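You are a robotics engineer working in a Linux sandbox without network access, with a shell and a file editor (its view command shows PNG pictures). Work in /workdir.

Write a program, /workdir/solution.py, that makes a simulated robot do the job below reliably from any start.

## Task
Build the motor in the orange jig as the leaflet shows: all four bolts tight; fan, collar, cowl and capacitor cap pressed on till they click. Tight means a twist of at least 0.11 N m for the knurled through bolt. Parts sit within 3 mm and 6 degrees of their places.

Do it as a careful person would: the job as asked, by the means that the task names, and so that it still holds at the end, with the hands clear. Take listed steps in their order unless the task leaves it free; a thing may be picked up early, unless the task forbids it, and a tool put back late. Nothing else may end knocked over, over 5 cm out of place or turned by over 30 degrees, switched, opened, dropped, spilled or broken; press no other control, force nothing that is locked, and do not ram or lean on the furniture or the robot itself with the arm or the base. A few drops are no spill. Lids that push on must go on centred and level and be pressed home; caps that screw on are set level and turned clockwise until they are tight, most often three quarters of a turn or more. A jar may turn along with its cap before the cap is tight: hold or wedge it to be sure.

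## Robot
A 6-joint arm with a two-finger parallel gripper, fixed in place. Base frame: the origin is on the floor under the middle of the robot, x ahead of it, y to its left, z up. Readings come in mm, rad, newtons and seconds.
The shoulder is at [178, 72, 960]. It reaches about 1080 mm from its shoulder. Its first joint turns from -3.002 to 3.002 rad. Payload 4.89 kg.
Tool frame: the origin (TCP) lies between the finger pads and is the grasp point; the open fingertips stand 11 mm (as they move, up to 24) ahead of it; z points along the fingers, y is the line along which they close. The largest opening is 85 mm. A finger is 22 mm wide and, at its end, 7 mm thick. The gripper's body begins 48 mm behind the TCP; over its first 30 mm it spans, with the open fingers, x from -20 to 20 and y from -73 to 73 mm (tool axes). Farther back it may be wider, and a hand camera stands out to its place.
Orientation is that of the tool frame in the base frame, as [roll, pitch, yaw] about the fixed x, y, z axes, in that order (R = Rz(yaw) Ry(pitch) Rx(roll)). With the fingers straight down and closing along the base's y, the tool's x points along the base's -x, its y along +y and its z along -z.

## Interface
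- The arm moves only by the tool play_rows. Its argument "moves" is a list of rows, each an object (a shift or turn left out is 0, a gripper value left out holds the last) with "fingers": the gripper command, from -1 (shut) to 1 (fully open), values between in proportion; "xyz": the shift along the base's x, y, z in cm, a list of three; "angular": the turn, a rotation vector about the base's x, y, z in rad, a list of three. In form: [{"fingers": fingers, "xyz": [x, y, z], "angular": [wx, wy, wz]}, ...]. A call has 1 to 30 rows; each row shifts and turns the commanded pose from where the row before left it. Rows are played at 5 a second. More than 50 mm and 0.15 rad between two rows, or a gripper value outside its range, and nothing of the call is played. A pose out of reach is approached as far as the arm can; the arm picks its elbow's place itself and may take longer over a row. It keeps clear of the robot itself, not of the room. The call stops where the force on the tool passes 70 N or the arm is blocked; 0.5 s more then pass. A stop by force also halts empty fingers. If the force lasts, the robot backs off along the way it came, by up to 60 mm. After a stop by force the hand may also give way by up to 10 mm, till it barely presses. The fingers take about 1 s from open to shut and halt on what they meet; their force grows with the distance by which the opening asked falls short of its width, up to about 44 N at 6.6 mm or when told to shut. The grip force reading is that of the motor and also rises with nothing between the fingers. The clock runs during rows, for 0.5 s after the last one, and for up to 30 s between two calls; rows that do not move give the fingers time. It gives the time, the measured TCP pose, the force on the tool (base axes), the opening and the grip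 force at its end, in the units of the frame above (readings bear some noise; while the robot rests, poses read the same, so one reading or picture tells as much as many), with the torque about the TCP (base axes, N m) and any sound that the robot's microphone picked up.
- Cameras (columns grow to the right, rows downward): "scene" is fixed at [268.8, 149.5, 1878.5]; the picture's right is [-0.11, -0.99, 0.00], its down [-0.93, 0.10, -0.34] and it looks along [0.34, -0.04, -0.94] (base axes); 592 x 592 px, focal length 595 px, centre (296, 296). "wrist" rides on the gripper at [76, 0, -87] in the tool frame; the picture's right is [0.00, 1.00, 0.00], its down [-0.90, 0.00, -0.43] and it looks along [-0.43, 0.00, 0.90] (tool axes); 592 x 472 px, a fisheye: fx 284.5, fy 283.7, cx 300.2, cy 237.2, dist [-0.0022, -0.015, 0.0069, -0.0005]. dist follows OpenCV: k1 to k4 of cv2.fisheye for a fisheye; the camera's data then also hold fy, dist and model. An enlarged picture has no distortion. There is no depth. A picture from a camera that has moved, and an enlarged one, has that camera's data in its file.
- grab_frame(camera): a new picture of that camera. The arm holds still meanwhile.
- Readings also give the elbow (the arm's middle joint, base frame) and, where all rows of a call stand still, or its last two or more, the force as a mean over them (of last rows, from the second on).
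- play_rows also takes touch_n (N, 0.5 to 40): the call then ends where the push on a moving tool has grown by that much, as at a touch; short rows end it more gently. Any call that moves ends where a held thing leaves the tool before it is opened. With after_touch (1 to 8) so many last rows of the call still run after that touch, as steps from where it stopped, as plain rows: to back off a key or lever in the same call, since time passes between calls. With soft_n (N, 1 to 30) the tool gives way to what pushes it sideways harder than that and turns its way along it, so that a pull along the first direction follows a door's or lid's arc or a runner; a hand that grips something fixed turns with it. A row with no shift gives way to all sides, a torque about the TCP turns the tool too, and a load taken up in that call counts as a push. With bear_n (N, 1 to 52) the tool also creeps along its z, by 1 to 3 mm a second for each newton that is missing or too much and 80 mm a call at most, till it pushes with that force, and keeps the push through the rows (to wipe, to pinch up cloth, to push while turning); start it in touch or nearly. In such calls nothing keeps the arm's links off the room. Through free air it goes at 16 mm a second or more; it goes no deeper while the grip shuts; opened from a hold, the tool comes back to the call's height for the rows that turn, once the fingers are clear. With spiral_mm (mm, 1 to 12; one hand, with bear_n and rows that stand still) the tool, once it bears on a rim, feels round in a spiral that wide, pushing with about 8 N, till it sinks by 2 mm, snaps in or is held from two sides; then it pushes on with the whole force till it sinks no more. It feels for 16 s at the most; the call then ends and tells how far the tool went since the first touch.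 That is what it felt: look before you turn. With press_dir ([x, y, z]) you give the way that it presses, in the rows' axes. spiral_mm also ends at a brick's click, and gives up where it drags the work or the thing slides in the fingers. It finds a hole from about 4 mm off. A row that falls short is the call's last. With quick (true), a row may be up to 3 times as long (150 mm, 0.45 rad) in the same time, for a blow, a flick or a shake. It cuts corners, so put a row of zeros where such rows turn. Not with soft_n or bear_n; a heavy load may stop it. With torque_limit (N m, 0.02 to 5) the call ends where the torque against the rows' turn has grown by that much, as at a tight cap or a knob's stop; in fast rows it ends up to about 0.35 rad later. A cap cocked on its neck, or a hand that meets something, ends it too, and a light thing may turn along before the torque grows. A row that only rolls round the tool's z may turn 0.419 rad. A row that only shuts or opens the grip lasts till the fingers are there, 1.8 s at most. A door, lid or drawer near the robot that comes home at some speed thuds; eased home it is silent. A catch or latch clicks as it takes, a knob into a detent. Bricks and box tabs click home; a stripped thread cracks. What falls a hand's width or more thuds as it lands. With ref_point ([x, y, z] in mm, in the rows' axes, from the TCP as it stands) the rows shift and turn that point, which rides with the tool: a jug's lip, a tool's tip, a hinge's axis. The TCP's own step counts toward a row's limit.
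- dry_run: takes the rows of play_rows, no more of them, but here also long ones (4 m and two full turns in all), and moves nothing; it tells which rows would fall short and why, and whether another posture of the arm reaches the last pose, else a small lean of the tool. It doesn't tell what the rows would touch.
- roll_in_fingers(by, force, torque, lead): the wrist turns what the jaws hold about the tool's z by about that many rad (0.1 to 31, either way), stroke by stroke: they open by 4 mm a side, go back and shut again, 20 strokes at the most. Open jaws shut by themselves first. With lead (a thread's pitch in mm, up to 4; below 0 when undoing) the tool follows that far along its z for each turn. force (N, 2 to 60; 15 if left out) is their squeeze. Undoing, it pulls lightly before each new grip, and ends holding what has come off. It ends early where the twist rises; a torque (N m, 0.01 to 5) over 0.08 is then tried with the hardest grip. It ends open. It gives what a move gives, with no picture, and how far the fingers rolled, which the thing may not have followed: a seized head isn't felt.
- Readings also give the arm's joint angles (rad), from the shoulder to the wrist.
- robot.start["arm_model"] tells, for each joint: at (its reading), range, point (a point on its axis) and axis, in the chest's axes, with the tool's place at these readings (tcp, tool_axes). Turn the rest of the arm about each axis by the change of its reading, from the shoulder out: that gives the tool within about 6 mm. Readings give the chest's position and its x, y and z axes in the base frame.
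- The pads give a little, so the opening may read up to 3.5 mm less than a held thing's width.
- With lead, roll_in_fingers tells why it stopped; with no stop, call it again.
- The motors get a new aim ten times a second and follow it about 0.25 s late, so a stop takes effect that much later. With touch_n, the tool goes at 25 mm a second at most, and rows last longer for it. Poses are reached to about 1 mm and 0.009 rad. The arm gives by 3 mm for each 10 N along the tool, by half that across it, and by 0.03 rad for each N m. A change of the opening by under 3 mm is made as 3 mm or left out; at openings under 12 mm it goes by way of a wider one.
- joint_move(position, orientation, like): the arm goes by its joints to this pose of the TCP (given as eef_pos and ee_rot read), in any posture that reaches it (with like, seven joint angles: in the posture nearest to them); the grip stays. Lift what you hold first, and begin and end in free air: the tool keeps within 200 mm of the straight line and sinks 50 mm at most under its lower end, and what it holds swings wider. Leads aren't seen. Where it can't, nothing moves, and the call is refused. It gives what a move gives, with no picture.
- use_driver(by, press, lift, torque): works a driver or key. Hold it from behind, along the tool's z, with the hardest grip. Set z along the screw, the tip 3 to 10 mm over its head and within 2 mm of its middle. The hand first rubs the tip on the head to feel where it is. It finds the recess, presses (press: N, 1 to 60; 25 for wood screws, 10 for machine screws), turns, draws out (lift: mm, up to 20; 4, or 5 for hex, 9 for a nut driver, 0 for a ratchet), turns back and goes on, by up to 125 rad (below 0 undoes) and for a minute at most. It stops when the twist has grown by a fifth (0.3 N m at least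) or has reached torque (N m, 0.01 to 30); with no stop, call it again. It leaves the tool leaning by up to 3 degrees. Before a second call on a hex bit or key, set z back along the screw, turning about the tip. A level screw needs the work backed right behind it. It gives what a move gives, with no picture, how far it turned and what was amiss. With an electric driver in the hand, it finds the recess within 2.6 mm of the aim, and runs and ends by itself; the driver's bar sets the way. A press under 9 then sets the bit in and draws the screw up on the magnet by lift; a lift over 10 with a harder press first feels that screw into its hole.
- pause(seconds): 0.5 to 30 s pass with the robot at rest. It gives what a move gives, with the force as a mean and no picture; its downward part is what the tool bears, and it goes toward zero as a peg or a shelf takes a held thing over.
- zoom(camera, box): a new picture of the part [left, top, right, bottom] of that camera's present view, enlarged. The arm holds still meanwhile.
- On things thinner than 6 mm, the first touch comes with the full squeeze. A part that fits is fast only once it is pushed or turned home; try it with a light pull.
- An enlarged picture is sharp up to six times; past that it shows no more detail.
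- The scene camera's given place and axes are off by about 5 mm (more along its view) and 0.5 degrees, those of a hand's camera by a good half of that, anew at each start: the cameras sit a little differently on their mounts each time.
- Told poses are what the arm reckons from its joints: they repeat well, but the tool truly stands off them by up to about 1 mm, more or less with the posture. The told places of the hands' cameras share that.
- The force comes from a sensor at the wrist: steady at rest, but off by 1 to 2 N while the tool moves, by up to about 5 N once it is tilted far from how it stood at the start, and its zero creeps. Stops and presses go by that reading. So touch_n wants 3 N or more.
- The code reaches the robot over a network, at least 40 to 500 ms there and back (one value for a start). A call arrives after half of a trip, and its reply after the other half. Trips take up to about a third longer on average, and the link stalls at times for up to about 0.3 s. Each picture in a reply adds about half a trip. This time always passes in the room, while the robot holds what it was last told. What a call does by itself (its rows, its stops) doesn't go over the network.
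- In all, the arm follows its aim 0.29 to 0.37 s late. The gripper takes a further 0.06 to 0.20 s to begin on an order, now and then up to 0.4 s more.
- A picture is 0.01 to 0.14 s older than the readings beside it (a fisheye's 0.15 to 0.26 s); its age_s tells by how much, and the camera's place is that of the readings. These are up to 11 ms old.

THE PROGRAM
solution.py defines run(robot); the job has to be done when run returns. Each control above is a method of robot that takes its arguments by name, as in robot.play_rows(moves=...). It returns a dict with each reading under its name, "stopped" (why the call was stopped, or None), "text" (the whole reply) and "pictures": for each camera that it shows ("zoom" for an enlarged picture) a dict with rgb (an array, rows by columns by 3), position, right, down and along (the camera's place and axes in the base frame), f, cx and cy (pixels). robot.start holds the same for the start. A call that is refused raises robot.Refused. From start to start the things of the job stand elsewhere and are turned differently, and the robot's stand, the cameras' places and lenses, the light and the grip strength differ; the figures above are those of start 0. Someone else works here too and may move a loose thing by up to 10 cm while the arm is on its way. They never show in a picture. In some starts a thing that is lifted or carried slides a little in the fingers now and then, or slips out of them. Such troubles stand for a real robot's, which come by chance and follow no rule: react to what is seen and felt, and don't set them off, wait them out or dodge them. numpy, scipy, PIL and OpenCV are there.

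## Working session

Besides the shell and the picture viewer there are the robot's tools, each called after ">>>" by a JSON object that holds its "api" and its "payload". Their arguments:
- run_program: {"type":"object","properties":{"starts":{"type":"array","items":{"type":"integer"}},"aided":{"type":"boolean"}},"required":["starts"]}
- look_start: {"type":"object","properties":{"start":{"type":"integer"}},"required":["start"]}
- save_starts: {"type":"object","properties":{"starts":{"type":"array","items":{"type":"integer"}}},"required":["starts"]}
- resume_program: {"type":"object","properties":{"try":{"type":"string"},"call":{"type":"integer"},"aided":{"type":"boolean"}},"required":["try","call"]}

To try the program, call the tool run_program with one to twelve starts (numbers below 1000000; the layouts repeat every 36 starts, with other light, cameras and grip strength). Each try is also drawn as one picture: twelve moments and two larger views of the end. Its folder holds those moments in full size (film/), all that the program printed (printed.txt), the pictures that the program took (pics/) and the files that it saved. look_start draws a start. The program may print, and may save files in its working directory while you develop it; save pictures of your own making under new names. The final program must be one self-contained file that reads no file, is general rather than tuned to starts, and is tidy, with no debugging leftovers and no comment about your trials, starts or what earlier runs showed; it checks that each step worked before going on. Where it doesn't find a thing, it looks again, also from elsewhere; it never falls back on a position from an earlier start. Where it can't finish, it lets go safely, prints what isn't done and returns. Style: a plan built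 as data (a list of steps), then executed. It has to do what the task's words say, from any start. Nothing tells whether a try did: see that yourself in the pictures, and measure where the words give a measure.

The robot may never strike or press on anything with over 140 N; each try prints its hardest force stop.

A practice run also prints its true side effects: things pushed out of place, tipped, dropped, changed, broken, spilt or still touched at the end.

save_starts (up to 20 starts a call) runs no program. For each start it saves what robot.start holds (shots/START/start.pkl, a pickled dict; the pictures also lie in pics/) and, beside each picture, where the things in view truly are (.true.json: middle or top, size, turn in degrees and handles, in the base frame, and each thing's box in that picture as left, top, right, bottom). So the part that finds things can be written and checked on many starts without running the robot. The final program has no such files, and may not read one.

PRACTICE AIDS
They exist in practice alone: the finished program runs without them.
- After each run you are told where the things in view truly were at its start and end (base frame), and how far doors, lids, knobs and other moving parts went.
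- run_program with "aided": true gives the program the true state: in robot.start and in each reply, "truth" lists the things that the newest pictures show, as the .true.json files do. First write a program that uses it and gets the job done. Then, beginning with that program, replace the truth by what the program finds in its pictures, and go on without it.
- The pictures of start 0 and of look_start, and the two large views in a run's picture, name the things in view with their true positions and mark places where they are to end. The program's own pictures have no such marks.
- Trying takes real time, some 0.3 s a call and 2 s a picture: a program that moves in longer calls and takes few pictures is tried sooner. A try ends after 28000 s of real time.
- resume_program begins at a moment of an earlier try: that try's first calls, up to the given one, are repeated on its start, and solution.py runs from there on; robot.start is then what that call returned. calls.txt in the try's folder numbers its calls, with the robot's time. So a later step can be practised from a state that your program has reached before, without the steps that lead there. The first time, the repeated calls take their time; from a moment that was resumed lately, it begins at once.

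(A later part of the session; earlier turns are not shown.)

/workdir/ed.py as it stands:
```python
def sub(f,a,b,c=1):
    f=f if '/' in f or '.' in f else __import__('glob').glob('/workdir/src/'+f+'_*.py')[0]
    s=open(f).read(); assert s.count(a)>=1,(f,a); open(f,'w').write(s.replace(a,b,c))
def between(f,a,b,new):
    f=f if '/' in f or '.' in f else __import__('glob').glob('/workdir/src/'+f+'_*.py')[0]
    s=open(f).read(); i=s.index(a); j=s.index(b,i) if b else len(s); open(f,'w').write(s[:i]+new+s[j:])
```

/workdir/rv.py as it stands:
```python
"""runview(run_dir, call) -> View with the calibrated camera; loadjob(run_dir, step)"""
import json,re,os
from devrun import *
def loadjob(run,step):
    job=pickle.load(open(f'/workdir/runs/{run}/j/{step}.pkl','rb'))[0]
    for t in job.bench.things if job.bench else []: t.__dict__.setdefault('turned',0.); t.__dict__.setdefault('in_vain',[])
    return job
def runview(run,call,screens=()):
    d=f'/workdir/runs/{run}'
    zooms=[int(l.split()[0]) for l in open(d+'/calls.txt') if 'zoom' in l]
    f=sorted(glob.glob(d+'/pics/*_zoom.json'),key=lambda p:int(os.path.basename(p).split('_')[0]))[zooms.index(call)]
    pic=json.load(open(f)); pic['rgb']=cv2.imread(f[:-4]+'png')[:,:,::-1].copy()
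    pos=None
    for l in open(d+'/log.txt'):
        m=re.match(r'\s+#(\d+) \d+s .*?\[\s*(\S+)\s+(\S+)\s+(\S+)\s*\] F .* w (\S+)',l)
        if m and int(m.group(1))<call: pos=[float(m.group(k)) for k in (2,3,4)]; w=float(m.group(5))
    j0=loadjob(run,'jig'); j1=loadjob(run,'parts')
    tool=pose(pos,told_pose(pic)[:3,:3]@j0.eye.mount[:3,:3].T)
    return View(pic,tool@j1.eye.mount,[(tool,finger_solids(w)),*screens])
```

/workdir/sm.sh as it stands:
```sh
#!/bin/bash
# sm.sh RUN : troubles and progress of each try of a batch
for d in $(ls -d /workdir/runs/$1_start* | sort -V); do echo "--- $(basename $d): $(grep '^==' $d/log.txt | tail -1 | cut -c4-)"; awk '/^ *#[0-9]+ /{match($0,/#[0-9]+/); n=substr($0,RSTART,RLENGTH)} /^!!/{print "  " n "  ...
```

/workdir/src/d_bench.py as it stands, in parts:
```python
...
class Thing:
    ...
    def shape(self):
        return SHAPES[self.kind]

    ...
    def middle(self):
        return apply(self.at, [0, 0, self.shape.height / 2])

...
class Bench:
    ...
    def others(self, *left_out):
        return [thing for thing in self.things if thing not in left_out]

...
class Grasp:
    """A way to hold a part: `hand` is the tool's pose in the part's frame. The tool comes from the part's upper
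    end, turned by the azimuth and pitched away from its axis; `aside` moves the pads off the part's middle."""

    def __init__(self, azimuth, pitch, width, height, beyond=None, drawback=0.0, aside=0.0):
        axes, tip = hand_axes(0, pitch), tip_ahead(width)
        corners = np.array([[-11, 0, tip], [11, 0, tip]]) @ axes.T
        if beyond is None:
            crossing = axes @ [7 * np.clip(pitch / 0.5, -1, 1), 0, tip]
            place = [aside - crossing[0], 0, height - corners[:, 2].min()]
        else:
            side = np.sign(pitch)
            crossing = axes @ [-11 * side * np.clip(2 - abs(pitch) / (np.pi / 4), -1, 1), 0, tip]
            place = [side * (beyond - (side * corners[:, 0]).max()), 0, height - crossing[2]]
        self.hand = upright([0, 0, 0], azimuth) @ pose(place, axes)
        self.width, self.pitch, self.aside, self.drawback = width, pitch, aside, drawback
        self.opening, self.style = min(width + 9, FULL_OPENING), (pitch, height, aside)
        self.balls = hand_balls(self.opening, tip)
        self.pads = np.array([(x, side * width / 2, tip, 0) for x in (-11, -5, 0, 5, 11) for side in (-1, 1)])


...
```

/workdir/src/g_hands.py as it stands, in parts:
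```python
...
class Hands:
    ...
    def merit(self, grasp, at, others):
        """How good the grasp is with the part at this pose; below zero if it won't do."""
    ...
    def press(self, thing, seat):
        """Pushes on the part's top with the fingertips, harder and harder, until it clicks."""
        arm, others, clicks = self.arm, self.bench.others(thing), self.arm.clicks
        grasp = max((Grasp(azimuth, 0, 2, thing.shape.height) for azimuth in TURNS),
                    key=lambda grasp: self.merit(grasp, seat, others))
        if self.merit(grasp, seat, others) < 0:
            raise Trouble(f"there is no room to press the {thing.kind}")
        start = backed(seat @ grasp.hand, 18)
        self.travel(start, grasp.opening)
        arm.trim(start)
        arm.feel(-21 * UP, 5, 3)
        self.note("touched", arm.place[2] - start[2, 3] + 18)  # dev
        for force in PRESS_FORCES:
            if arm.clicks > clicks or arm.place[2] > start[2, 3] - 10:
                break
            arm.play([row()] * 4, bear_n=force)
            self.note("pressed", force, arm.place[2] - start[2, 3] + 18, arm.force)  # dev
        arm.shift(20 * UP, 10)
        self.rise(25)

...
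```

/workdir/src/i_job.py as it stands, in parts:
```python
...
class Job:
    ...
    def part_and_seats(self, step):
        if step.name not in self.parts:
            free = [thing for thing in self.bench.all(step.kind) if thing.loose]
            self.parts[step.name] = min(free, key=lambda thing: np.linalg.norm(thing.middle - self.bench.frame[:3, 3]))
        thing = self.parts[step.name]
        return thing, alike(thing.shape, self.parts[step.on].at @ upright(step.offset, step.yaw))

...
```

>>> {"api": "run_program", "payload": {"starts": [4,14,74,76,78,80,81,82,84,85,87,89], "aided": true}}

```text
start 4: the program ran to its end; ended at 713 s after 333 calls; force stops 0; side effects: none; picture: runs/038_start4/film.png
truly, at the start (base frame, mm): front end shield middle [358.0, 458.0, 749.0], turned 20.0 degrees; ball bearing middle [702.0, 530.0, 744.0], turned -140.0 degrees; teal motor stator middle [371.0, 734.0, 777.0], turned 151.0 degrees; motor rotor middle [591.0, 585.0, 760.0], turned -52.0 degrees; brass spacer sleeve middle [835.0, 381.0, 749.0], turned 102.0 degrees; ball bearing middle [476.0, 388.0, 744.0], turned 152.0 degrees; red fibre washer middle [714.0, 298.0, 755.0], turned -79.0 degrees; rear end shield middle [156.0, 676.0, 750.0], turned -73.0 degrees; white run capacitor middle [675.0, 380.0, 767.0], turned -177.0 degrees; knurled through bolt middle [711.0, 434.0, 790.0], turned -45.0 degrees; knurled through bolt middle [734.0, 412.0, 790.0], turned -45.0 degrees; knurled through bolt middle [757.0, 389.0, 790.0], turned -45.0 degrees; knurled through bolt middle [779.0, 366.0, 790.0], turned -45.0 degrees; white cooling fan middle [448.0, 614.0, 751.0], turned -127.0 degrees; black fan collar middle [570.0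, 292.0, 744.0], turned -14.0 degrees; teal fan cowl middle [266.0, 861.0, 769.0], turned 131.0 degrees
truly, at the end (base frame, mm): front end shield middle [495.0, 524.0, 783.0], turned 45.0 degrees; ball bearing middle [702.0, 530.0, 744.0], turned -140.0 degrees; teal motor stator middle [502.0, 516.0, 819.0], turned -45.0 degrees; motor rotor middle [495.0, 524.0, 826.0], turned 145.0 degrees; brass spacer sleeve middle [593.0, 599.0, 748.0], turned 139.0 degrees; red fibre washer middle [714.0, 298.0, 755.0], turned -79.0 degrees; rear end shield middle [156.0, 676.0, 750.0], turned -73.0 degrees; white run capacitor middle [675.0, 380.0, 767.0], turned -177.0 degrees; knurled through bolt middle [711.0, 434.0, 790.0], turned -45.0 degrees; white cooling fan middle [448.0, 614.0, 751.0], turned -127.0 degrees; black fan collar middle [570.0, 292.0, 744.0], turned -14.0 degrees; teal fan cowl middle [266.0, 861.0, 769.0], turned 131.0 degrees; black capacitor cap middle [887.0, 313.0, 747.0], turned -19.0 degrees; motor leaflet middle [755.0, 739.0, 873.0], turned -48.0 degrees; washer rest middle [714.0, 298.0, 747.0], turned -79.0 degrees
room in the jig: the rotor is not where it was
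sleeve: a part slipped out of the fingers
sleeve: a part slipped out of the fingers
sleeve: the sleeve is not where it was
sleeve: there is no room to take the sleeve
sleeve: a part slipped out of the fingers
sleeve: there is no room to take the sleeve
sleeve: there is no room to take the sleeve
sleeve: there is no room to take the sleeve
sleeve: there is no room to take the sleeve
sleeve: there is no room to take the sleeve
Not done: sleeve, rear bearing, washer, rear shield, capacitor, capacitor cap, hands clear

start 14: the program ran to its end; ended at 1534 s after 872 calls; force stops 0; side effects: mo washer on the floor; picture: runs/038_start14/film.png
truly, at the start (base frame, mm): front end shield middle [404.0, 578.0, 749.0], turned 85.0 degrees; ball bearing middle [435.0, 458.0, 744.0], turned -131.0 degrees; teal motor stator middle [462.0, 812.0, 777.0], turned 134.0 degrees; motor rotor middle [553.0, 451.0, 760.0], turned -139.0 degrees; brass spacer sleeve middle [840.0, 375.0, 749.0], turned -86.0 degrees; ball bearing middle [530.0, 383.0, 744.0], turned -128.0 degrees; red fibre washer middle [678.0, 364.0, 755.0], turned -19.0 degrees; rear end shield middle [205.0, 774.0, 750.0], turned -15.0 degrees; white run capacitor middle [660.0, 488.0, 767.0], turned 70.0 degrees; knurled through bolt middle [747.0, 540.0, 790.0], turned -45.0 degrees; knurled through bolt middle [769.0, 518.0, 790.0], turned -45.0 degrees; knurled through bolt middle [792.0, 495.0, 790.0], turned -45.0 degrees; knurled through bolt middle [815.0, 472.0, 790.0], turned -45.0 degrees; white cooling fan middle [762.0, 285.0, 751.0], turned 133.0 degrees; black fan collar middle [767.0, 409.0, 744.0], turned 73.0 degrees; teal fan cowl middle [333.0, 958.0, 769.0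], turned -165.0 degrees
truly, at the end (base frame, mm): front end shield middle [530.0, 629.0, 783.0], turned 45.0 degrees; teal motor stator middle [537.0, 621.0, 819.0], turned -45.0 degrees; motor rotor middle [530.0, 629.0, 826.0], turned 145.0 degrees; ball bearing middle [530.0, 630.0, 858.0], turned -113.0 degrees; rear end shield middle [205.0, 774.0, 750.0], turned -15.0 degrees; white run capacitor middle [660.0, 488.0, 767.0], turned 70.0 degrees; knurled through bolt middle [747.0, 540.0, 790.0], turned -45.0 degrees; knurled through bolt middle [769.0, 518.0, 790.0], turned -45.0 degrees; knurled through bolt middle [792.0, 495.0, 790.0], turned -45.0 degrees; knurled through bolt middle [815.0, 472.0, 790.0], turned -45.0 degrees; white cooling fan middle [762.0, 285.0, 751.0], turned 133.0 degrees; black fan collar middle [767.0, 409.0, 744.0], turned 73.0 degrees; teal fan cowl middle [333.0, 958.0, 769.0], turned -165.0 degrees; black capacitor cap middle [733.0, 468.0, 747.0], turned -105.0 degrees
sleeve: a part slipped out of the fingers
sleeve: a part slipped out of the fingers
sleeve: a part slipped out of the fingers
washer: a part slipped out of the fingers
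washer: a part slipped out of the fingers
washer: not to be seen: washer
washer: not to be seen: washer
washer: not to be seen: washer
washer: not to be seen: washer
washer: not to be seen: washer
washer: not to be seen: washer
washer: not to be seen: washer
washer: not to be seen: washer
Not done: washer, rear shield, capacitor, capacitor cap, hands clear

start 74: the program ran to its end; ended at 1348 s after 490 calls; force stops 0; side effects: none; picture: runs/038_start74/film.png
truly, at the start (base frame, mm): front end shield middle [195.0, 552.0, 749.0], turned -23.0 degrees; ball bearing middle [531.0, 398.0, 744.0], turned -77.0 degrees; teal motor stator middle [368.0, 637.0, 777.0], turned -141.0 degrees; motor rotor middle [756.0, 184.0, 760.0], turned 180.0 degrees; brass spacer sleeve middle [310.0, 377.0, 749.0], turned 90.0 degrees; ball bearing middle [784.0, 491.0, 744.0], turned -70.0 degrees; red fibre washer middle [534.0, 228.0, 755.0], turned -58.0 degrees; rear end shield middle [241.0, 732.0, 750.0], turned 76.0 degrees; white run capacitor middle [440.0, 333.0, 767.0], turned 81.0 degrees; knurled through bolt middle [641.0, 434.0, 790.0], turned -45.0 degrees; knurled through bolt middle [663.0, 412.0, 790.0], turned -45.0 degrees; knurled through bolt middle [686.0, 389.0, 790.0], turned -45.0 degrees; knurled through bolt middle [709.0, 366.0, 790.0], turned -45.0 degrees; white cooling fan middle [617.0, 308.0, 751.0], turned 14.0 degrees; black fan collar middle [502.0, 646.0, 744.0], turned -86.0 degrees; teal fan cowl middle [208.0, 937.0, 769.0], turned 51.0 degrees
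truly, at the end (base frame, mm): front end shield middle [424.0, 523.0, 783.0], turned -45.0 degrees; teal motor stator middle [432.0, 515.0, 819.0], turned -45.0 degrees; motor rotor middle [424.0, 524.0, 826.0], turned 145.0 degrees; rear end shield middle [425.0, 523.0, 860.0], turned 45.0 degrees; white run capacitor middle [440.0, 333.0, 767.0], turned 81.0 degrees; knurled through bolt middle [471.0, 524.0, 824.0], turned 12.0 degrees; knurled through bolt middle [424.0, 570.0, 824.0], turned 86.0 degrees; knurled through bolt middle [378.0, 523.0, 824.0], turned 3.0 degrees; knurled through bolt middle [424.0, 477.0, 824.0], turned -30.0 degrees; white cooling fan middle [424.0, 524.0, 885.0], turned 43.0 degrees; black fan collar middle [318.0, 714.0, 744.0], turned -65.0 degrees; teal fan cowl middle [208.0, 937.0, 769.0], turned 51.0 degrees; black capacitor cap middle [479.0, 433.0, 747.0], turned 124.0 degrees; motor leaflet middle [642.0, 730.0, 873.0], turned -51.0 degrees; washer rest middle [534.0, 228.0, 747.0], turned -58.0 degrees
front shield: a part slipped out of the fingers
bolt 2: a part slipped out of the fingers
bolt 2: the collar is not where it was
bolt 2: the bolt is not on its seat
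fan: there is no room to press the fan
fan: there is no room to press the fan
fan: there is no room to press the fan
fan: there is no room to press the fan
fan: there is no room to press the fan
fan: there is no room to press the fan
fan: there is no room to press the fan
Not done: fan, collar, cowl, capacitor, capacitor cap, hands clear

start 76: the program ran to its end; ended at 1238 s after 430 calls; force stops 0; side effects: none; picture: runs/038_start76/film.png
truly, at the start (base frame, mm): front end shield middle [358.0, 458.0, 749.0], turned 20.0 degrees; ball bearing middle [702.0, 530.0, 744.0], turned -140.0 degrees; teal motor stator middle [371.0, 734.0, 777.0], turned 151.0 degrees; motor rotor middle [591.0, 585.0, 760.0], turned -52.0 degrees; brass spacer sleeve middle [835.0, 381.0, 749.0], turned 102.0 degrees; ball bearing middle [476.0, 388.0, 744.0], turned 152.0 degrees; red fibre washer middle [714.0, 298.0, 755.0], turned -79.0 degrees; rear end shield middle [156.0, 676.0, 750.0], turned -73.0 degrees; white run capacitor middle [675.0, 380.0, 767.0], turned -177.0 degrees; knurled through bolt middle [711.0, 434.0, 790.0], turned -45.0 degrees; knurled through bolt middle [734.0, 412.0, 790.0], turned -45.0 degrees; knurled through bolt middle [757.0, 389.0, 790.0], turned -45.0 degrees; knurled through bolt middle [779.0, 366.0, 790.0], turned -45.0 degrees; white cooling fan middle [448.0, 614.0, 751.0], turned -127.0 degrees; black fan collar middle [570.0, 292.0, 744.0], turned -14.0 degrees; teal fan cowl middle [266.0, 861.0, 769.0], turned 131.0 degrees
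truly, at the end (base frame, mm): front end shield middle [495.0, 523.0, 783.0], turned 45.0 degrees; teal motor stator middle [503.0, 515.0, 819.0], turned -45.0 degrees; motor rotor middle [495.0, 523.0, 826.0], turned 177.0 degrees; rear end shield middle [495.0, 523.0, 860.0], turned -135.0 degrees; white run capacitor middle [675.0, 380.0, 767.0], turned -177.0 degrees; knurled through bolt middle [542.0, 523.0, 824.0], turned -25.0 degrees; knurled through bolt middle [495.0, 570.0, 824.0], turned -9.0 degrees; knurled through bolt middle [448.0, 523.0, 824.0], turned -1.0 degrees; knurled through bolt middle [495.0, 476.0, 824.0], turned -47.0 degrees; white cooling fan middle [495.0, 523.0, 885.0], turned -32.0 degrees; black fan collar middle [570.0, 292.0, 744.0], turned -14.0 degrees; teal fan cowl middle [266.0, 861.0, 769.0], turned 131.0 degrees; black capacitor cap middle [887.0, 313.0, 747.0], turned -19.0 degrees; motor leaflet middle [755.0, 739.0, 873.0], turned -48.0 degrees; washer rest middle [714.0, 298.0, 747.0], turned -79.0 degrees
fan: there is no room to press the fan
fan: there is no room to press the fan
fan: there is no room to press the fan
fan: there is no room to press the fan
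fan: there is no room to press the fan
fan: there is no room to press the fan
fan: there is no room to press the fan
Not done: fan, collar, cowl, capacitor, capacitor cap, hands clear

start 78: the program ran to its end; ended at 1158 s after 425 calls; force stops 0; side effects: none; picture: runs/038_start78/film.png
truly, at the start (base frame, mm): front end shield middle [212.0, 623.0, 749.0], turned -120.0 degrees; ball bearing middle [538.0, 416.0, 744.0], turned -101.0 degrees; teal motor stator middle [460.0, 667.0, 777.0], turned -75.0 degrees; motor rotor middle [485.0, 505.0, 766.0], turned -35.0 degrees; brass spacer sleeve middle [703.0, 152.0, 749.0], turned 98.0 degrees; ball bearing middle [598.0, 473.0, 744.0], turned 0.0 degrees; red fibre washer middle [653.0, 185.0, 755.0], turned -60.0 degrees; rear end shield middle [181.0, 879.0, 750.0], turned -136.0 degrees; white run capacitor middle [678.0, 409.0, 767.0], turned 16.0 degrees; knurled through bolt middle [711.0, 434.0, 790.0], turned -45.0 degrees; knurled through bolt middle [734.0, 412.0, 790.0], turned -45.0 degrees; knurled through bolt middle [757.0, 389.0, 790.0], turned -45.0 degrees; knurled through bolt middle [779.0, 366.0, 790.0], turned -45.0 degrees; white cooling fan middle [646.0, 318.0, 751.0], turned 29.0 degrees; black fan collar middle [583.0, 624.0, 744.0], turned 48.0 degrees; teal fan cowl middle [313.0, 746.0, 769.0], turned -21.0 degrees
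truly, at the end (base frame, mm): front end shield middle [495.0, 523.0, 783.0], turned -135.0 degrees; teal motor stator middle [503.0, 516.0, 819.0], turned -45.0 degrees; motor rotor middle [496.0, 523.0, 826.0], turned 145.0 degrees; rear end shield middle [495.0, 523.0, 860.0], turned -135.0 degrees; white run capacitor middle [678.0, 409.0, 767.0], turned 16.0 degrees; knurled through bolt middle [542.0, 523.0, 824.0], turned 7.0 degrees; knurled through bolt middle [495.0, 570.0, 824.0], turned -8.0 degrees; knurled through bolt middle [448.0, 523.0, 824.0], turned -1.0 degrees; knurled through bolt middle [495.0, 477.0, 824.0], turned -42.0 degrees; white cooling fan middle [496.0, 523.0, 885.0], turned 30.0 degrees; black fan collar middle [583.0, 624.0, 744.0], turned 48.0 degrees; teal fan cowl middle [313.0, 746.0, 769.0], turned -21.0 degrees; black capacitor cap middle [782.0, 250.0, 747.0], turned -170.0 degrees; motor leaflet middle [656.0, 771.0, 873.0], turned -41.0 degrees; washer rest middle [653.0, 185.0, 747.0], turned -60.0 degrees
fan: the fan is not where it was
fan: there is no room to press the fan
fan: there is no room to press the fan
fan: there is no room to press the fan
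fan: there is no room to press the fan
fan: there is no room to press the fan
fan: there is no room to press the fan
Not done: fan, collar, cowl, capacitor, capacitor cap, hands clear

start 80: the program ran to its end; ended at 1116 s after 449 calls; force stops 0; side effects: none; picture: runs/038_start80/film.png
truly, at the start (base frame, mm): front end shield middle [455.0, 592.0, 749.0], turned -18.0 degrees; ball bearing middle [726.0, 348.0, 744.0], turned -161.0 degrees; teal motor stator middle [537.0, 713.0, 777.0], turned -62.0 degrees; motor rotor middle [536.0, 381.0, 760.0], turned -178.0 degrees; brass spacer sleeve middle [684.0, 539.0, 749.0], turned 141.0 degrees; ball bearing middle [660.0, 308.0, 744.0], turned -70.0 degrees; red fibre washer middle [785.0, 226.0, 755.0], turned -56.0 degrees; rear end shield middle [307.0, 668.0, 750.0], turned 169.0 degrees; white run capacitor middle [416.0, 428.0, 767.0], turned -88.0 degrees; knurled through bolt middle [782.0, 434.0, 790.0], turned -45.0 degrees; knurled through bolt middle [805.0, 412.0, 790.0], turned -45.0 degrees; knurled through bolt middle [827.0, 389.0, 790.0], turned -45.0 degrees; knurled through bolt middle [850.0, 366.0, 790.0], turned -45.0 degrees; white cooling fan middle [858.0, 177.0, 751.0], turned -42.0 degrees; black fan collar middle [784.0, 356.0, 744.0], turned 47.0 degrees; teal fan cowl middle [360.0, 821.0, 769.0], turned 132.0 degrees
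truly, at the end (base frame, mm): teal motor stator middle [574.0, 514.0, 819.0], turned -45.0 degrees; motor rotor middle [566.0, 523.0, 826.0], turned 130.0 degrees; rear end shield middle [566.0, 522.0, 860.0], turned 135.0 degrees; white run capacitor middle [416.0, 428.0, 767.0], turned -88.0 degrees; knurled through bolt middle [612.0, 523.0, 824.0], turned -16.0 degrees; knurled through bolt middle [566.0, 570.0, 824.0], turned 5.0 degrees; knurled through bolt middle [519.0, 523.0, 824.0], turned 17.0 degrees; knurled through bolt middle [566.0, 476.0, 824.0], turned -47.0 degrees; white cooling fan middle [566.0, 523.0, 885.0], turned -15.0 degrees; black fan collar middle [784.0, 356.0, 744.0], turned 47.0 degrees; teal fan cowl middle [360.0, 821.0, 769.0], turned 132.0 degrees; black capacitor cap middle [812.0, 302.0, 747.0], turned -5.0 degrees; motor leaflet middle [748.0, 809.0, 873.0], turned -48.0 degrees; washer rest middle [785.0, 226.0, 747.0], turned -56.0 degrees
rear shield: the rear shield is not where it was
fan: there is no room to press the fan
fan: there is no room to press the fan
fan: there is no room to press the fan
fan: there is no room to press the fan
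fan: there is no room to press the fan
fan: there is no room to press the fan
fan: there is no room to press the fan
Not done: fan, collar, cowl, capacitor, capacitor cap, hands clear

start 81: the program ran to its end; ended at 1349 s after 503 calls; force stops 0; side effects: none; picture: runs/038_start81/film.png
truly, at the start (base frame, mm): front end shield middle [496.0, -344.0, 749.0], turned 7.0 degrees; ball bearing middle [452.0, -830.0, 744.0], turned 41.0 degrees; teal motor stator middle [644.0, -367.0, 777.0], turned 47.0 degrees; motor rotor middle [325.0, -500.0, 760.0], turned 21.0 degrees; brass spacer sleeve middle [296.0, -599.0, 749.0], turned 80.0 degrees; ball bearing middle [523.0, -726.0, 744.0], turned 169.0 degrees; red fibre washer middle [184.0, -682.0, 755.0], turned -161.0 degrees; rear end shield middle [726.0, -207.0, 750.0], turned -136.0 degrees; white run capacitor middle [261.0, -563.0, 767.0], turned 32.0 degrees; knurled through bolt middle [399.0, -747.0, 790.0], turned -135.0 degrees; knurled through bolt middle [376.0, -769.0, 790.0], turned -135.0 degrees; knurled through bolt middle [354.0, -792.0, 790.0], turned -135.0 degrees; knurled through bolt middle [331.0, -815.0, 790.0], turned -135.0 degrees; white cooling fan middle [202.0, -854.0, 751.0], turned -82.0 degrees; black fan collar middle [589.0, -615.0, 744.0], turned 65.0 degrees; teal fan cowl middle [867.0, -316.0, 769.0], turned -98.0 degrees
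truly, at the end (base frame, mm): teal motor stator middle [480.0, -537.0, 819.0], turned -135.0 degrees; motor rotor middle [488.0, -530.0, 826.0], turned 39.0 degrees; rear end shield middle [488.0, -529.0, 860.0], turned -135.0 degrees; white run capacitor middle [261.0, -563.0, 767.0], turned 32.0 degrees; knurled through bolt middle [488.0, -576.0, 824.0], turned -104.0 degrees; knurled through bolt middle [535.0, -530.0, 824.0], turned -108.0 degrees; knurled through bolt middle [488.0, -483.0, 824.0], turned -100.0 degrees; knurled through bolt middle [441.0, -530.0, 824.0], turned -138.0 degrees; white cooling fan middle [488.0, -530.0, 885.0], turned -49.0 degrees; black fan collar middle [589.0, -615.0, 744.0], turned 65.0 degrees; teal fan cowl middle [867.0, -316.0, 769.0], turned -98.0 degrees; black capacitor cap middle [293.0, -683.0, 747.0], turned -44.0 degrees; motor leaflet middle [730.0, -765.0, 873.0], turned -135.0 degrees; washer rest middle [184.0, -682.0, 747.0], turned -161.0 degrees
stator: the stator is not where it was
stator: a part slipped out of the fingers
rear shield: a part slipped out of the fingers
fan: there is no room to press the fan
fan: there is no room to press the fan
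fan: there is no room to press the fan
fan: there is no room to press the fan
fan: there is no room to press the fan
fan: there is no room to press the fan
fan: there is no room to press the fan
Not done: fan, collar, cowl, capacitor, capacitor cap, hands clear

start 82: the program ran to its end; ended at 1352 s after 478 calls; force stops 0; side effects: none; picture: runs/038_start82/film.png
truly, at the start (base frame, mm): front end shield middle [158.0, 565.0, 749.0], turned 116.0 degrees; ball bearing middle [347.0, 474.0, 744.0], turned 18.0 degrees; teal motor stator middle [309.0, 636.0, 777.0], turned 26.0 degrees; motor rotor middle [695.0, 202.0, 760.0], turned 80.0 degrees; brass spacer sleeve middle [492.0, 257.0, 749.0], turned 124.0 degrees; ball bearing middle [593.0, 284.0, 744.0], turned 98.0 degrees; red fibre washer middle [572.0, 172.0, 755.0], turned -50.0 degrees; rear end shield middle [83.0, 733.0, 750.0], turned -84.0 degrees; white run capacitor middle [630.0, 323.0, 767.0], turned 91.0 degrees; knurled through bolt middle [641.0, 434.0, 790.0], turned -45.0 degrees; knurled through bolt middle [663.0, 412.0, 790.0], turned -45.0 degrees; knurled through bolt middle [686.0, 389.0, 790.0], turned -45.0 degrees; knurled through bolt middle [709.0, 366.0, 790.0], turned -45.0 degrees; white cooling fan middle [391.0, 387.0, 751.0], turned 150.0 degrees; black fan collar middle [657.0, 519.0, 744.0], turned 38.0 degrees; teal fan cowl middle [359.0, 874.0, 769.0], turned -128.0 degrees
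truly, at the end (base frame, mm): front end shield middle [424.0, 524.0, 783.0], turned 135.0 degrees; teal motor stator middle [432.0, 516.0, 819.0], turned -45.0 degrees; motor rotor middle [424.0, 523.0, 826.0], turned 147.0 degrees; rear end shield middle [424.0, 524.0, 860.0], turned -135.0 degrees; white run capacitor middle [630.0, 323.0, 767.0], turned 91.0 degrees; knurled through bolt middle [471.0, 524.0, 824.0], turned -7.0 degrees; knurled through bolt middle [424.0, 570.0, 824.0], turned 17.0 degrees; knurled through bolt middle [377.0, 524.0, 824.0], turned 5.0 degrees; knurled through bolt middle [424.0, 477.0, 824.0], turned -34.0 degrees; white cooling fan middle [424.0, 524.0, 885.0], turned 162.0 degrees; black fan collar middle [657.0, 519.0, 744.0], turned 38.0 degrees; teal fan cowl middle [359.0, 874.0, 769.0], turned -128.0 degrees; black capacitor cap middle [476.0, 338.0, 747.0], turned 62.0 degrees; motor leaflet middle [681.0, 740.0, 873.0], turned -47.0 degrees; washer rest middle [572.0, 172.0, 747.0], turned -50.0 degrees
rear shield: a part slipped out of the fingers
fan: there is no room to press the fan
fan: there is no room to press the fan
fan: there is no room to press the fan
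fan: there is no room to press the fan
fan: there is no room to press the fan
fan: there is no room to press the fan
fan: there is no room to press the fan
Not done: fan, collar, cowl, capacitor, capacitor cap, hands clear

start 84: the program ran to its end; ended at 1446 s after 523 calls; force stops 0; side effects: none; picture: runs/038_start84/film.png
truly, at the start (base frame, mm): front end shield middle [405.0, 464.0, 749.0], turned 33.0 degrees; ball bearing middle [811.0, 211.0, 744.0], turned 20.0 degrees; teal motor stator middle [464.0, 631.0, 777.0], turned 13.0 degrees; motor rotor middle [616.0, 433.0, 760.0], turned -33.0 degrees; brass spacer sleeve middle [643.0, 88.0, 749.0], turned -50.0 degrees; ball bearing middle [858.0, 487.0, 744.0], turned -86.0 degrees; red fibre washer middle [687.0, 158.0, 755.0], turned -68.0 degrees; rear end shield middle [256.0, 628.0, 750.0], turned -128.0 degrees; white run capacitor middle [741.0, 260.0, 767.0], turned 178.0 degrees; knurled through bolt middle [747.0, 399.0, 790.0], turned -45.0 degrees; knurled through bolt middle [769.0, 376.0, 790.0], turned -45.0 degrees; knurled through bolt middle [792.0, 354.0, 790.0], turned -45.0 degrees; knurled through bolt middle [815.0, 331.0, 790.0], turned -45.0 degrees; white cooling fan middle [530.0, 305.0, 751.0], turned 82.0 degrees; black fan collar middle [790.0, 459.0, 744.0], turned -3.0 degrees; teal fan cowl middle [167.0, 736.0, 769.0], turned 126.0 degrees
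truly, at the end (base frame, mm): teal motor stator middle [538.0, 480.0, 819.0], turned -45.0 degrees; motor rotor middle [530.0, 488.0, 826.0], turned 101.0 degrees; rear end shield middle [530.0, 488.0, 860.0], turned -135.0 degrees; white run capacitor middle [741.0, 260.0, 767.0], turned 178.0 degrees; knurled through bolt middle [577.0, 488.0, 824.0], turned -16.0 degrees; knurled through bolt middle [530.0, 535.0, 824.0], turned -173.0 degrees; knurled through bolt middle [483.0, 488.0, 824.0], turned 16.0 degrees; knurled through bolt middle [530.0, 441.0, 824.0], turned -45.0 degrees; white cooling fan middle [530.0, 488.0, 885.0], turned 99.0 degrees; black fan collar middle [790.0, 459.0, 744.0], turned -3.0 degrees; teal fan cowl middle [167.0, 736.0, 769.0], turned 126.0 degrees; black capacitor cap middle [627.0, 321.0, 747.0], turned 142.0 degrees; motor leaflet middle [690.0, 704.0, 873.0], turned -43.0 degrees; washer rest middle [687.0, 158.0, 747.0], turned -68.0 degrees
rotor upright in the rack: a part slipped out of the fingers
bolt 2: a part slipped out of the fingers
bolt 2: the bolt does not sit right
fan: there is no room to press the fan
fan: there is no room to press the fan
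fan: there is no room to press the fan
fan: there is no room to press the fan
fan: there is no room to press the fan
fan: there is no room to press the fan
fan: there is no room to press the fan
Not done: fan, collar, cowl, capacitor, capacitor cap, hands clear

start 85: the program ran to its end; ended at 1092 s after 453 calls; force stops 0; side effects: none; picture: runs/038_start85/film.png
truly, at the start (base frame, mm): front end shield middle [279.0, 656.0, 749.0], turned 31.0 degrees; ball bearing middle [530.0, 703.0, 744.0], turned 93.0 degrees; teal motor stator middle [367.0, 856.0, 777.0], turned 130.0 degrees; motor rotor middle [508.0, 583.0, 767.0], turned -161.0 degrees; brass spacer sleeve middle [483.0, 479.0, 749.0], turned -41.0 degrees; ball bearing middle [665.0, 656.0, 744.0], turned 155.0 degrees; red fibre washer middle [641.0, 412.0, 755.0], turned -49.0 degrees; rear end shield middle [152.0, 749.0, 750.0], turned -11.0 degrees; white run capacitor middle [432.0, 428.0, 767.0], turned 60.0 degrees; knurled through bolt middle [676.0, 540.0, 790.0], turned -45.0 degrees; knurled through bolt middle [699.0, 518.0, 790.0], turned -45.0 degrees; knurled through bolt middle [721.0, 495.0, 790.0], turned -45.0 degrees; knurled through bolt middle [744.0, 472.0, 790.0], turned -45.0 degrees; white cooling fan middle [757.0, 341.0, 751.0], turned 141.0 degrees; black fan collar middle [749.0, 561.0, 744.0], turned 162.0 degrees; teal fan cowl middle [187.0, 983.0, 769.0], turned 116.0 degrees
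truly, at the end (base frame, mm): front end shield middle [459.0, 630.0, 783.0], turned 45.0 degrees; teal motor stator middle [467.0, 622.0, 819.0], turned -45.0 degrees; motor rotor middle [459.0, 630.0, 826.0], turned 133.0 degrees; rear end shield middle [459.0, 630.0, 860.0], turned -45.0 degrees; white run capacitor middle [432.0, 428.0, 767.0], turned 60.0 degrees; knurled through bolt middle [506.0, 629.0, 824.0], turned -2.0 degrees; knurled through bolt middle [459.0, 676.0, 824.0], turned -2.0 degrees; knurled through bolt middle [413.0, 630.0, 824.0], turned 7.0 degrees; knurled through bolt middle [459.0, 583.0, 824.0], turned -39.0 degrees; white cooling fan middle [459.0, 630.0, 885.0], turned 173.0 degrees; black fan collar middle [749.0, 561.0, 744.0], turned 162.0 degrees; teal fan cowl middle [187.0, 983.0, 769.0], turned 116.0 degrees; black capacitor cap middle [812.0, 473.0, 747.0], turned -151.0 degrees; motor leaflet middle [628.0, 897.0, 873.0], turned -49.0 degrees; washer rest middle [641.0, 412.0, 747.0], turned -49.0 degrees
sleeve: a part slipped out of the fingers
fan: there is no room to press the fan
fan: there is no room to press the fan
fan: there is no room to press the fan
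fan: there is no room to press the fan
fan: there is no room to press the fan
fan: there is no room to press the fan
fan: there is no room to press the fan
Not done: fan, collar, cowl, capacitor, capacitor cap, hands clear

start 87: the program ran to its end; ended at 1274 s after 479 calls; force stops 0; side effects: none; picture: runs/038_start87/film.png
truly, at the start (base frame, mm): front end shield middle [372.0, 637.0, 749.0], turned -149.0 degrees; ball bearing middle [647.0, 702.0, 744.0], turned 57.0 degrees; teal motor stator middle [448.0, 829.0, 777.0], turned 54.0 degrees; motor rotor middle [601.0, 432.0, 760.0], turned 117.0 degrees; brass spacer sleeve middle [648.0, 385.0, 749.0], turned 49.0 degrees; ball bearing middle [716.0, 435.0, 744.0], turned 31.0 degrees; red fibre washer middle [712.0, 285.0, 755.0], turned -18.0 degrees; rear end shield middle [271.0, 729.0, 750.0], turned -114.0 degrees; white run capacitor middle [619.0, 652.0, 767.0], turned -160.0 degrees; knurled through bolt middle [782.0, 505.0, 790.0], turned -45.0 degrees; knurled through bolt middle [804.0, 483.0, 790.0], turned -45.0 degrees; knurled through bolt middle [827.0, 460.0, 790.0], turned -45.0 degrees; knurled through bolt middle [850.0, 437.0, 790.0], turned -45.0 degrees; white cooling fan middle [436.0, 543.0, 751.0], turned -70.0 degrees; black fan collar middle [464.0, 430.0, 744.0], turned -135.0 degrees; teal fan cowl middle [345.0, 948.0, 769.0], turned 100.0 degrees
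truly, at the end (base frame, mm): front end shield middle [565.0, 594.0, 783.0], turned -136.0 degrees; teal motor stator middle [574.0, 586.0, 819.0], turned -46.0 degrees; motor rotor middle [566.0, 595.0, 826.0], turned 145.0 degrees; rear end shield middle [566.0, 595.0, 860.0], turned -136.0 degrees; white run capacitor middle [619.0, 652.0, 767.0], turned -160.0 degrees; knurled through bolt middle [612.0, 594.0, 824.0], turned -10.0 degrees; knurled through bolt middle [566.0, 641.0, 824.0], turned -8.0 degrees; knurled through bolt middle [519.0, 595.0, 824.0], turned 2.0 degrees; knurled through bolt middle [565.0, 548.0, 824.0], turned -23.0 degrees; white cooling fan middle [566.0, 595.0, 885.0], turned -69.0 degrees; black fan collar middle [464.0, 430.0, 744.0], turned -135.0 degrees; teal fan cowl middle [345.0, 948.0, 769.0], turned 100.0 degrees; black capacitor cap middle [634.0, 341.0, 747.0], turned -62.0 degrees; motor leaflet middle [824.0, 748.0, 873.0], turned -49.0 degrees; washer rest middle [712.0, 285.0, 747.0], turned -18.0 degrees
front bearing: a part slipped out of the fingers
bolt 1: a part slipped out of the fingers
fan: there is no room to press the fan
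fan: there is no room to press the fan
fan: there is no room to press the fan
fan: there is no room to press the fan
fan: there is no room to press the fan
fan: there is no room to press the fan
fan: there is no room to press the fan
Not done: fan, collar, cowl, capacitor, capacitor cap, hands clear

start 89: the program ran to its end; ended at 1098 s after 444 calls; force stops 0; side effects: none; picture: runs/038_start89/film.png
truly, at the start (base frame, mm): front end shield middle [614.0, 425.0, 749.0], turned 25.0 degrees; ball bearing middle [438.0, 622.0, 744.0], turned -26.0 degrees; teal motor stator middle [558.0, 696.0, 777.0], turned 73.0 degrees; motor rotor middle [670.0, 323.0, 760.0], turned 135.0 degrees; brass spacer sleeve middle [756.0, 390.0, 749.0], turned -152.0 degrees; ball bearing middle [762.0, 152.0, 744.0], turned 13.0 degrees; red fibre washer middle [702.0, 246.0, 755.0], turned -50.0 degrees; rear end shield middle [332.0, 694.0, 750.0], turned 54.0 degrees; white run capacitor middle [806.0, 217.0, 767.0], turned 135.0 degrees; knurled through bolt middle [817.0, 470.0, 790.0], turned -45.0 degrees; knurled through bolt middle [840.0, 447.0, 790.0], turned -45.0 degrees; knurled through bolt middle [863.0, 425.0, 790.0], turned -45.0 degrees; knurled through bolt middle [885.0, 402.0, 790.0], turned -45.0 degrees; white cooling fan middle [715.0, 590.0, 751.0], turned 10.0 degrees; black fan collar middle [947.0, 500.0, 744.0], turned 98.0 degrees; teal fan cowl middle [512.0, 907.0, 769.0], turned -134.0 degrees
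truly, at the end (base frame, mm): front end shield middle [601.0, 559.0, 783.0], turned 45.0 degrees; teal motor stator middle [609.0, 551.0, 819.0], turned -45.0 degrees; motor rotor middle [601.0, 559.0, 826.0], turned 144.0 degrees; rear end shield middle [601.0, 559.0, 860.0], turned 45.0 degrees; white run capacitor middle [806.0, 217.0, 767.0], turned 135.0 degrees; knurled through bolt middle [647.0, 558.0, 824.0], turned -15.0 degrees; knurled through bolt middle [601.0, 605.0, 824.0], turned -10.0 degrees; knurled through bolt middle [554.0, 559.0, 824.0], turned -4.0 degrees; knurled through bolt middle [600.0, 512.0, 824.0], turned -45.0 degrees; white cooling fan middle [602.0, 559.0, 885.0], turned -37.0 degrees; black fan collar middle [947.0, 500.0, 744.0], turned 98.0 degrees; teal fan cowl middle [512.0, 907.0, 769.0], turned -134.0 degrees; black capacitor cap middle [564.0, 336.0, 747.0], turned 164.0 degrees; motor leaflet middle [847.0, 760.0, 873.0], turned -37.0 degrees; washer rest middle [702.0, 246.0, 747.0], turned -50.0 degrees
fan: there is no room to press the fan
fan: there is no room to press the fan
fan: there is no room to press the fan
fan: there is no room to press the fan
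fan: there is no room to press the fan
fan: there is no room to press the fan
fan: there is no room to press the fan
Not done: fan, collar, cowl, capacitor, capacitor cap, hands clear
```

```bash
cd /workdir && cat > e41.py <<'E'
from ed import *
sub('d','beyond=None, drawback=0.0, aside=0.0):','beyond=None, drawback=0.0, aside=0.0, play=9.0):')
sub('d','min(width + 9, FULL_OPENING)','min(width + play, FULL_OPENING)')
sub('d','''    end, turned by the azimuth and pitched away from its axis; `aside` moves the pads off the part's middle."""''','''    end, turned by the azimuth and pitched away from its axis; `aside` moves the pads off the part's middle;
    `play` is how much wider than the part the fingers open."""''')
sub('g','Grasp(azimuth, 0, 2, thing.shape.height) for','Grasp(azimuth, 0, 11, thing.shape.height, play=0) for')
E
python3 e41.py
cat > t27.py <<'E'
from rv import *
for run in ['029_start5','029_start7']:
  for step in i_job.PLAN:
    if step.action!='press': continue
    job=loadjob(run,step.name.replace(' ','_')); h=job.hands
    thing,seats=job.part_and_seats(step); others=job.bench.others(thing)
    print(step.name,[round(max(h.merit(g,seats[0],others) for g in [Grasp(a,0,w,thing.shape.height,play=p) for a in TURNS]),1) for w,p in((11,0),)])
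E
python3 t27.py; ./sm.sh 038 | grep -v "no room to press\|Not done"; for s in 74 81 82 84 85 87; do grep -B3 -A0 "slipped out" runs/038_start$s/log.txt | cut -c1-170; echo; done
```

```text
fan [np.float64(10.5)]
collar [np.float64(11.0)]
cowl [np.float64(15.0)]
capacitor cap [np.float64(9.2)]
fan [np.float64(10.6)]
collar [np.float64(11.1)]
cowl [np.float64(15.0)]
capacitor cap [np.float64(9.1)]
--- 038_start4: sleeve at call 198, clock 340.6, real 583, cpu 89
1   #81 room in the jig: the rotor is not where it was
2   #208 sleeve: a part slipped out of the fingers
1   #231 sleeve: the sleeve is not where it was
1   #243 sleeve: there is no room to take the sleeve
1   #263 sleeve: a part slipped out of the fingers
5   #275 sleeve: there is no room to take the sleeve
--- 038_start14: washer at call 265, clock 472.0, real 715, cpu 108
3   #173 sleeve: a part slipped out of the fingers
2   #275 washer: a part slipped out of the fingers
8   #373 washer: not to be seen: washer
--- 038_start74: fan at call 372, clock 1166.8, real 2631, cpu 118
1   #86 front shield: a part slipped out of the fingers
1   #262 bolt 2: a part slipped out of the fingers
1   #276 bolt 2: the collar is not where it was
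1   #311 bolt 2: the bolt is not on its seat
--- 038_start76: fan at call 313, clock 1048.5, real 2404, cpu 61
--- 038_start78: fan at call 320, clock 1003.7, real 2379, cpu 62
1   #324 fan: the fan is not where it was
--- 038_start80: fan at call 331, clock 958.5, real 2541, cpu 70
1   #223 rear shield: the rear shield is not where it was
--- 038_start81: fan at call 386, clock 1168.9, real 2520, cpu 109
1   #123 stator: the stator is not where it was
1   #146 stator: a part slipped out of the fingers
1   #275 rear shield: a part slipped out of the fingers
--- 038_start82: fan at call 357, clock 1145.0, real 2475, cpu 78
1   #246 rear shield: a part slipped out of the fingers
--- 038_start84: fan at call 408, clock 1262.6, real 2638, cpu 116
1   #161 rotor upright in the rack: a part slipped out of the fingers
1   #302 bolt 2: a part slipped out of the fingers
1   #333 bolt 2: the bolt does not sit right
--- 038_start85: fan at call 334, clock 940.2, real 2378, cpu 58
1   #173 sleeve: a part slipped out of the fingers
--- 038_start87: fan at call 358, clock 1082.7, real 2405, cpu 58
1   #115 front bearing: a part slipped out of the fingers
1   #258 bolt 1: a part slipped out of the fingers
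--- 038_start89: fan at call 325, clock 948.4, real 2382, cpu 68
      #84 161s play_ {'touch_n': 7} [194.9 552.3 772.3] F [0.3, -0.1, 0.5] w 49.3  
      #85 162s play_  [194.8 552.3 772.3] F [0.2, -0.2, 1.0] w 40.0  
      #86 164s play_  [194.8 552.2 786.2] F [-0.5, 0.0, 0.0] w 5.9 {'stopped in row 2': 'the held thing left the tool; the commanded pose is now the measured one'} stoppe
!! front shield: a part slipped out of the fingers
--
   #261 hold bolt: moved [ 0.39  0.05 -0.04] [ 0.  -0.1 -0. ] share 0.84 at [663.7 410.9  54.3] ERR [-0.5 -0.1  1. ] tilt 0
   ** moved black fan collar [502. 646. 744.] (call 261) -> [519. 669. 745.] call 262
      #262 490s play_  [500.1 580.4 928.1] F [0.0, -0.5, -0.2] w 0.0 {'stopped in row 16': 'the held thing left the tool; the commanded pose is now the measured one'} sto
!! bolt 2: a part slipped out of the fingers

      #144 283s play_  [ 724.6 -378.6  800.6] F [0.1, -0.2, -8.8] w 84.0  
   #145 hold stator: moved [ 0.08  0.1  -0.06] [0.  0.  0.1] share 0.99 at [ 724.8 -378.4   13.8] ERR [0.6 0.2 1.3] tilt 0
      #146 289s play_  [ 522.6 -508.3  860.7] F [-0.8, -1.2, 0.7] w 42.3 {'stopped in row 23': 'the held thing left the tool; the commanded pose is now the measured one'}
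!! stator: a part slipped out of the fingers
--
      #273 536s play_  [ 725.4 -208.4  786.9] F [0.0, -0.1, -1.4] w 38.4  
   #274 hold rear shield: moved [-0.02 -0.    0.17] [-0.1  0.  -0.1] share 0.89 at [ 725.9 -208.6   13.3] ERR [ 0.9 -0.7 -0.2] tilt 0
      #275 539s play_  [ 628.  -339.9  787.5] F [-0.4, 0.1, 1.0] w 18.4 {'stopped in row 9': 'the held thing left the tool; the commanded pose is now the measured one'} s
!! rear shield: a part slipped out of the fingers

      #244 487s play_ {'touch_n': 7} [ 83.7 733.3 772.2] F [-0.1, -0.4, 0.5] w 49.1  
      #245 489s play_  [ 83.7 733.2 772.5] F [0.5, -0.8, 1.5] w 38.4  
      #246 490s play_  [ 83.9 733.  786.8] F [0.0, 0.1, -0.6] w 4.8 {'stopped in row 2': 'the held thing left the tool; the commanded pose is now the measured one'} stopp
!! rear shield: a part slipped out of the fingers

   #160 hold-loose rotor: moved [-0.27 -0.5  -0.83] [ 0.9 -3.  -0.2] share 0.63 at [406.2 483.4  32.8] 
   #160 hold rotor: moved [ 0.21 -0.37  0.05] [ 0.2  0.1 -0.4] share 0.80 at [406.6 483.6  33.7] ERR [ 0.1  0.4 -0. ] tilt 90
      #161 303s play_  [433.1 367.9 810.8] F [0.2, 1.6, -1.2] w 0.0 {'stopped in row 10': 'the held thing left the tool; the commanded pose is now the measured one'} stop
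!! rotor upright in the rack: a part slipped out of the fingers
--
      #300 599s play_  [768.9 377.  900.9] F [-0.8, 0.5, -1.4] w 14.8  
   #301 hold bolt: moved [-0.38 -0.72 -0.03] [-0.4  0.1 -0. ] share 0.82 at [769.2 376.5  53.9] ERR [0.2 0.7 0.6] tilt 0
      #302 604s play_  [538.4 536.3 981.3] F [0.1, 0.8, -1.2] w 0.0 {'heard': 'thud', 'stopped in row 20': 'the held thing left the tool; the commanded pose is now the me
!! bolt 2: a part slipped out of the fingers

      #171 257s play_  [483.4 478.9 785.5] F [0.0, 0.0, -0.1] w 15.6  
   #172 hold sleeve: moved [-0.02 -0.01 -0.08] [-0.1  0.  -0. ] share 0.98 at [482.9 478.6  13.2] ERR [-0.  -0.4 -0.5] tilt 0
      #173 259s play_  [476.6 527.6 874.2] F [0.0, 0.1, 0.1] w 0.0 {'stopped in row 7': 'the held thing left the tool; the commanded pose is now the measured one'} stoppe
!! sleeve: a part slipped out of the fingers

      #113 189s play_  [644.7 700.5 782.5] F [-0.2, 0.5, -1.6] w 29.3  
   #114 hold bearing: moved [-0.12 -0.1  -0.03] [ 0. -0. -0.] share 0.98 at [646.8 702.5  13.8] ERR [-0.2  0.5 -0.5] tilt 0
      #115 191s play_  [619.9 666.9 842.1] F [0.6, 1.2, -0.5] w 0.0 {'stopped in row 5': 'the held thing left the tool; the commanded pose is now the measured one'} stopp
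!! front bearing: a part slipped out of the fingers
--
      #256 456s play_ {'touch_n': 7} [781.6 505.6 851.6] F [0.0, -0.3, -0.1] w 23.5  
      #257 458s play_  [781.6 505.6 851.8] F [-0.1, -0.6, 0.0] w 14.8  
      #258 460s play_  [781.7 505.6 900.8] F [-0.2, 0.3, -0.6] w 0.0 {'stopped in row 5': 'the held thing left the tool; the commanded pose is now the measured one'} stop
!! bolt 1: a part slipped out of the fingers
```

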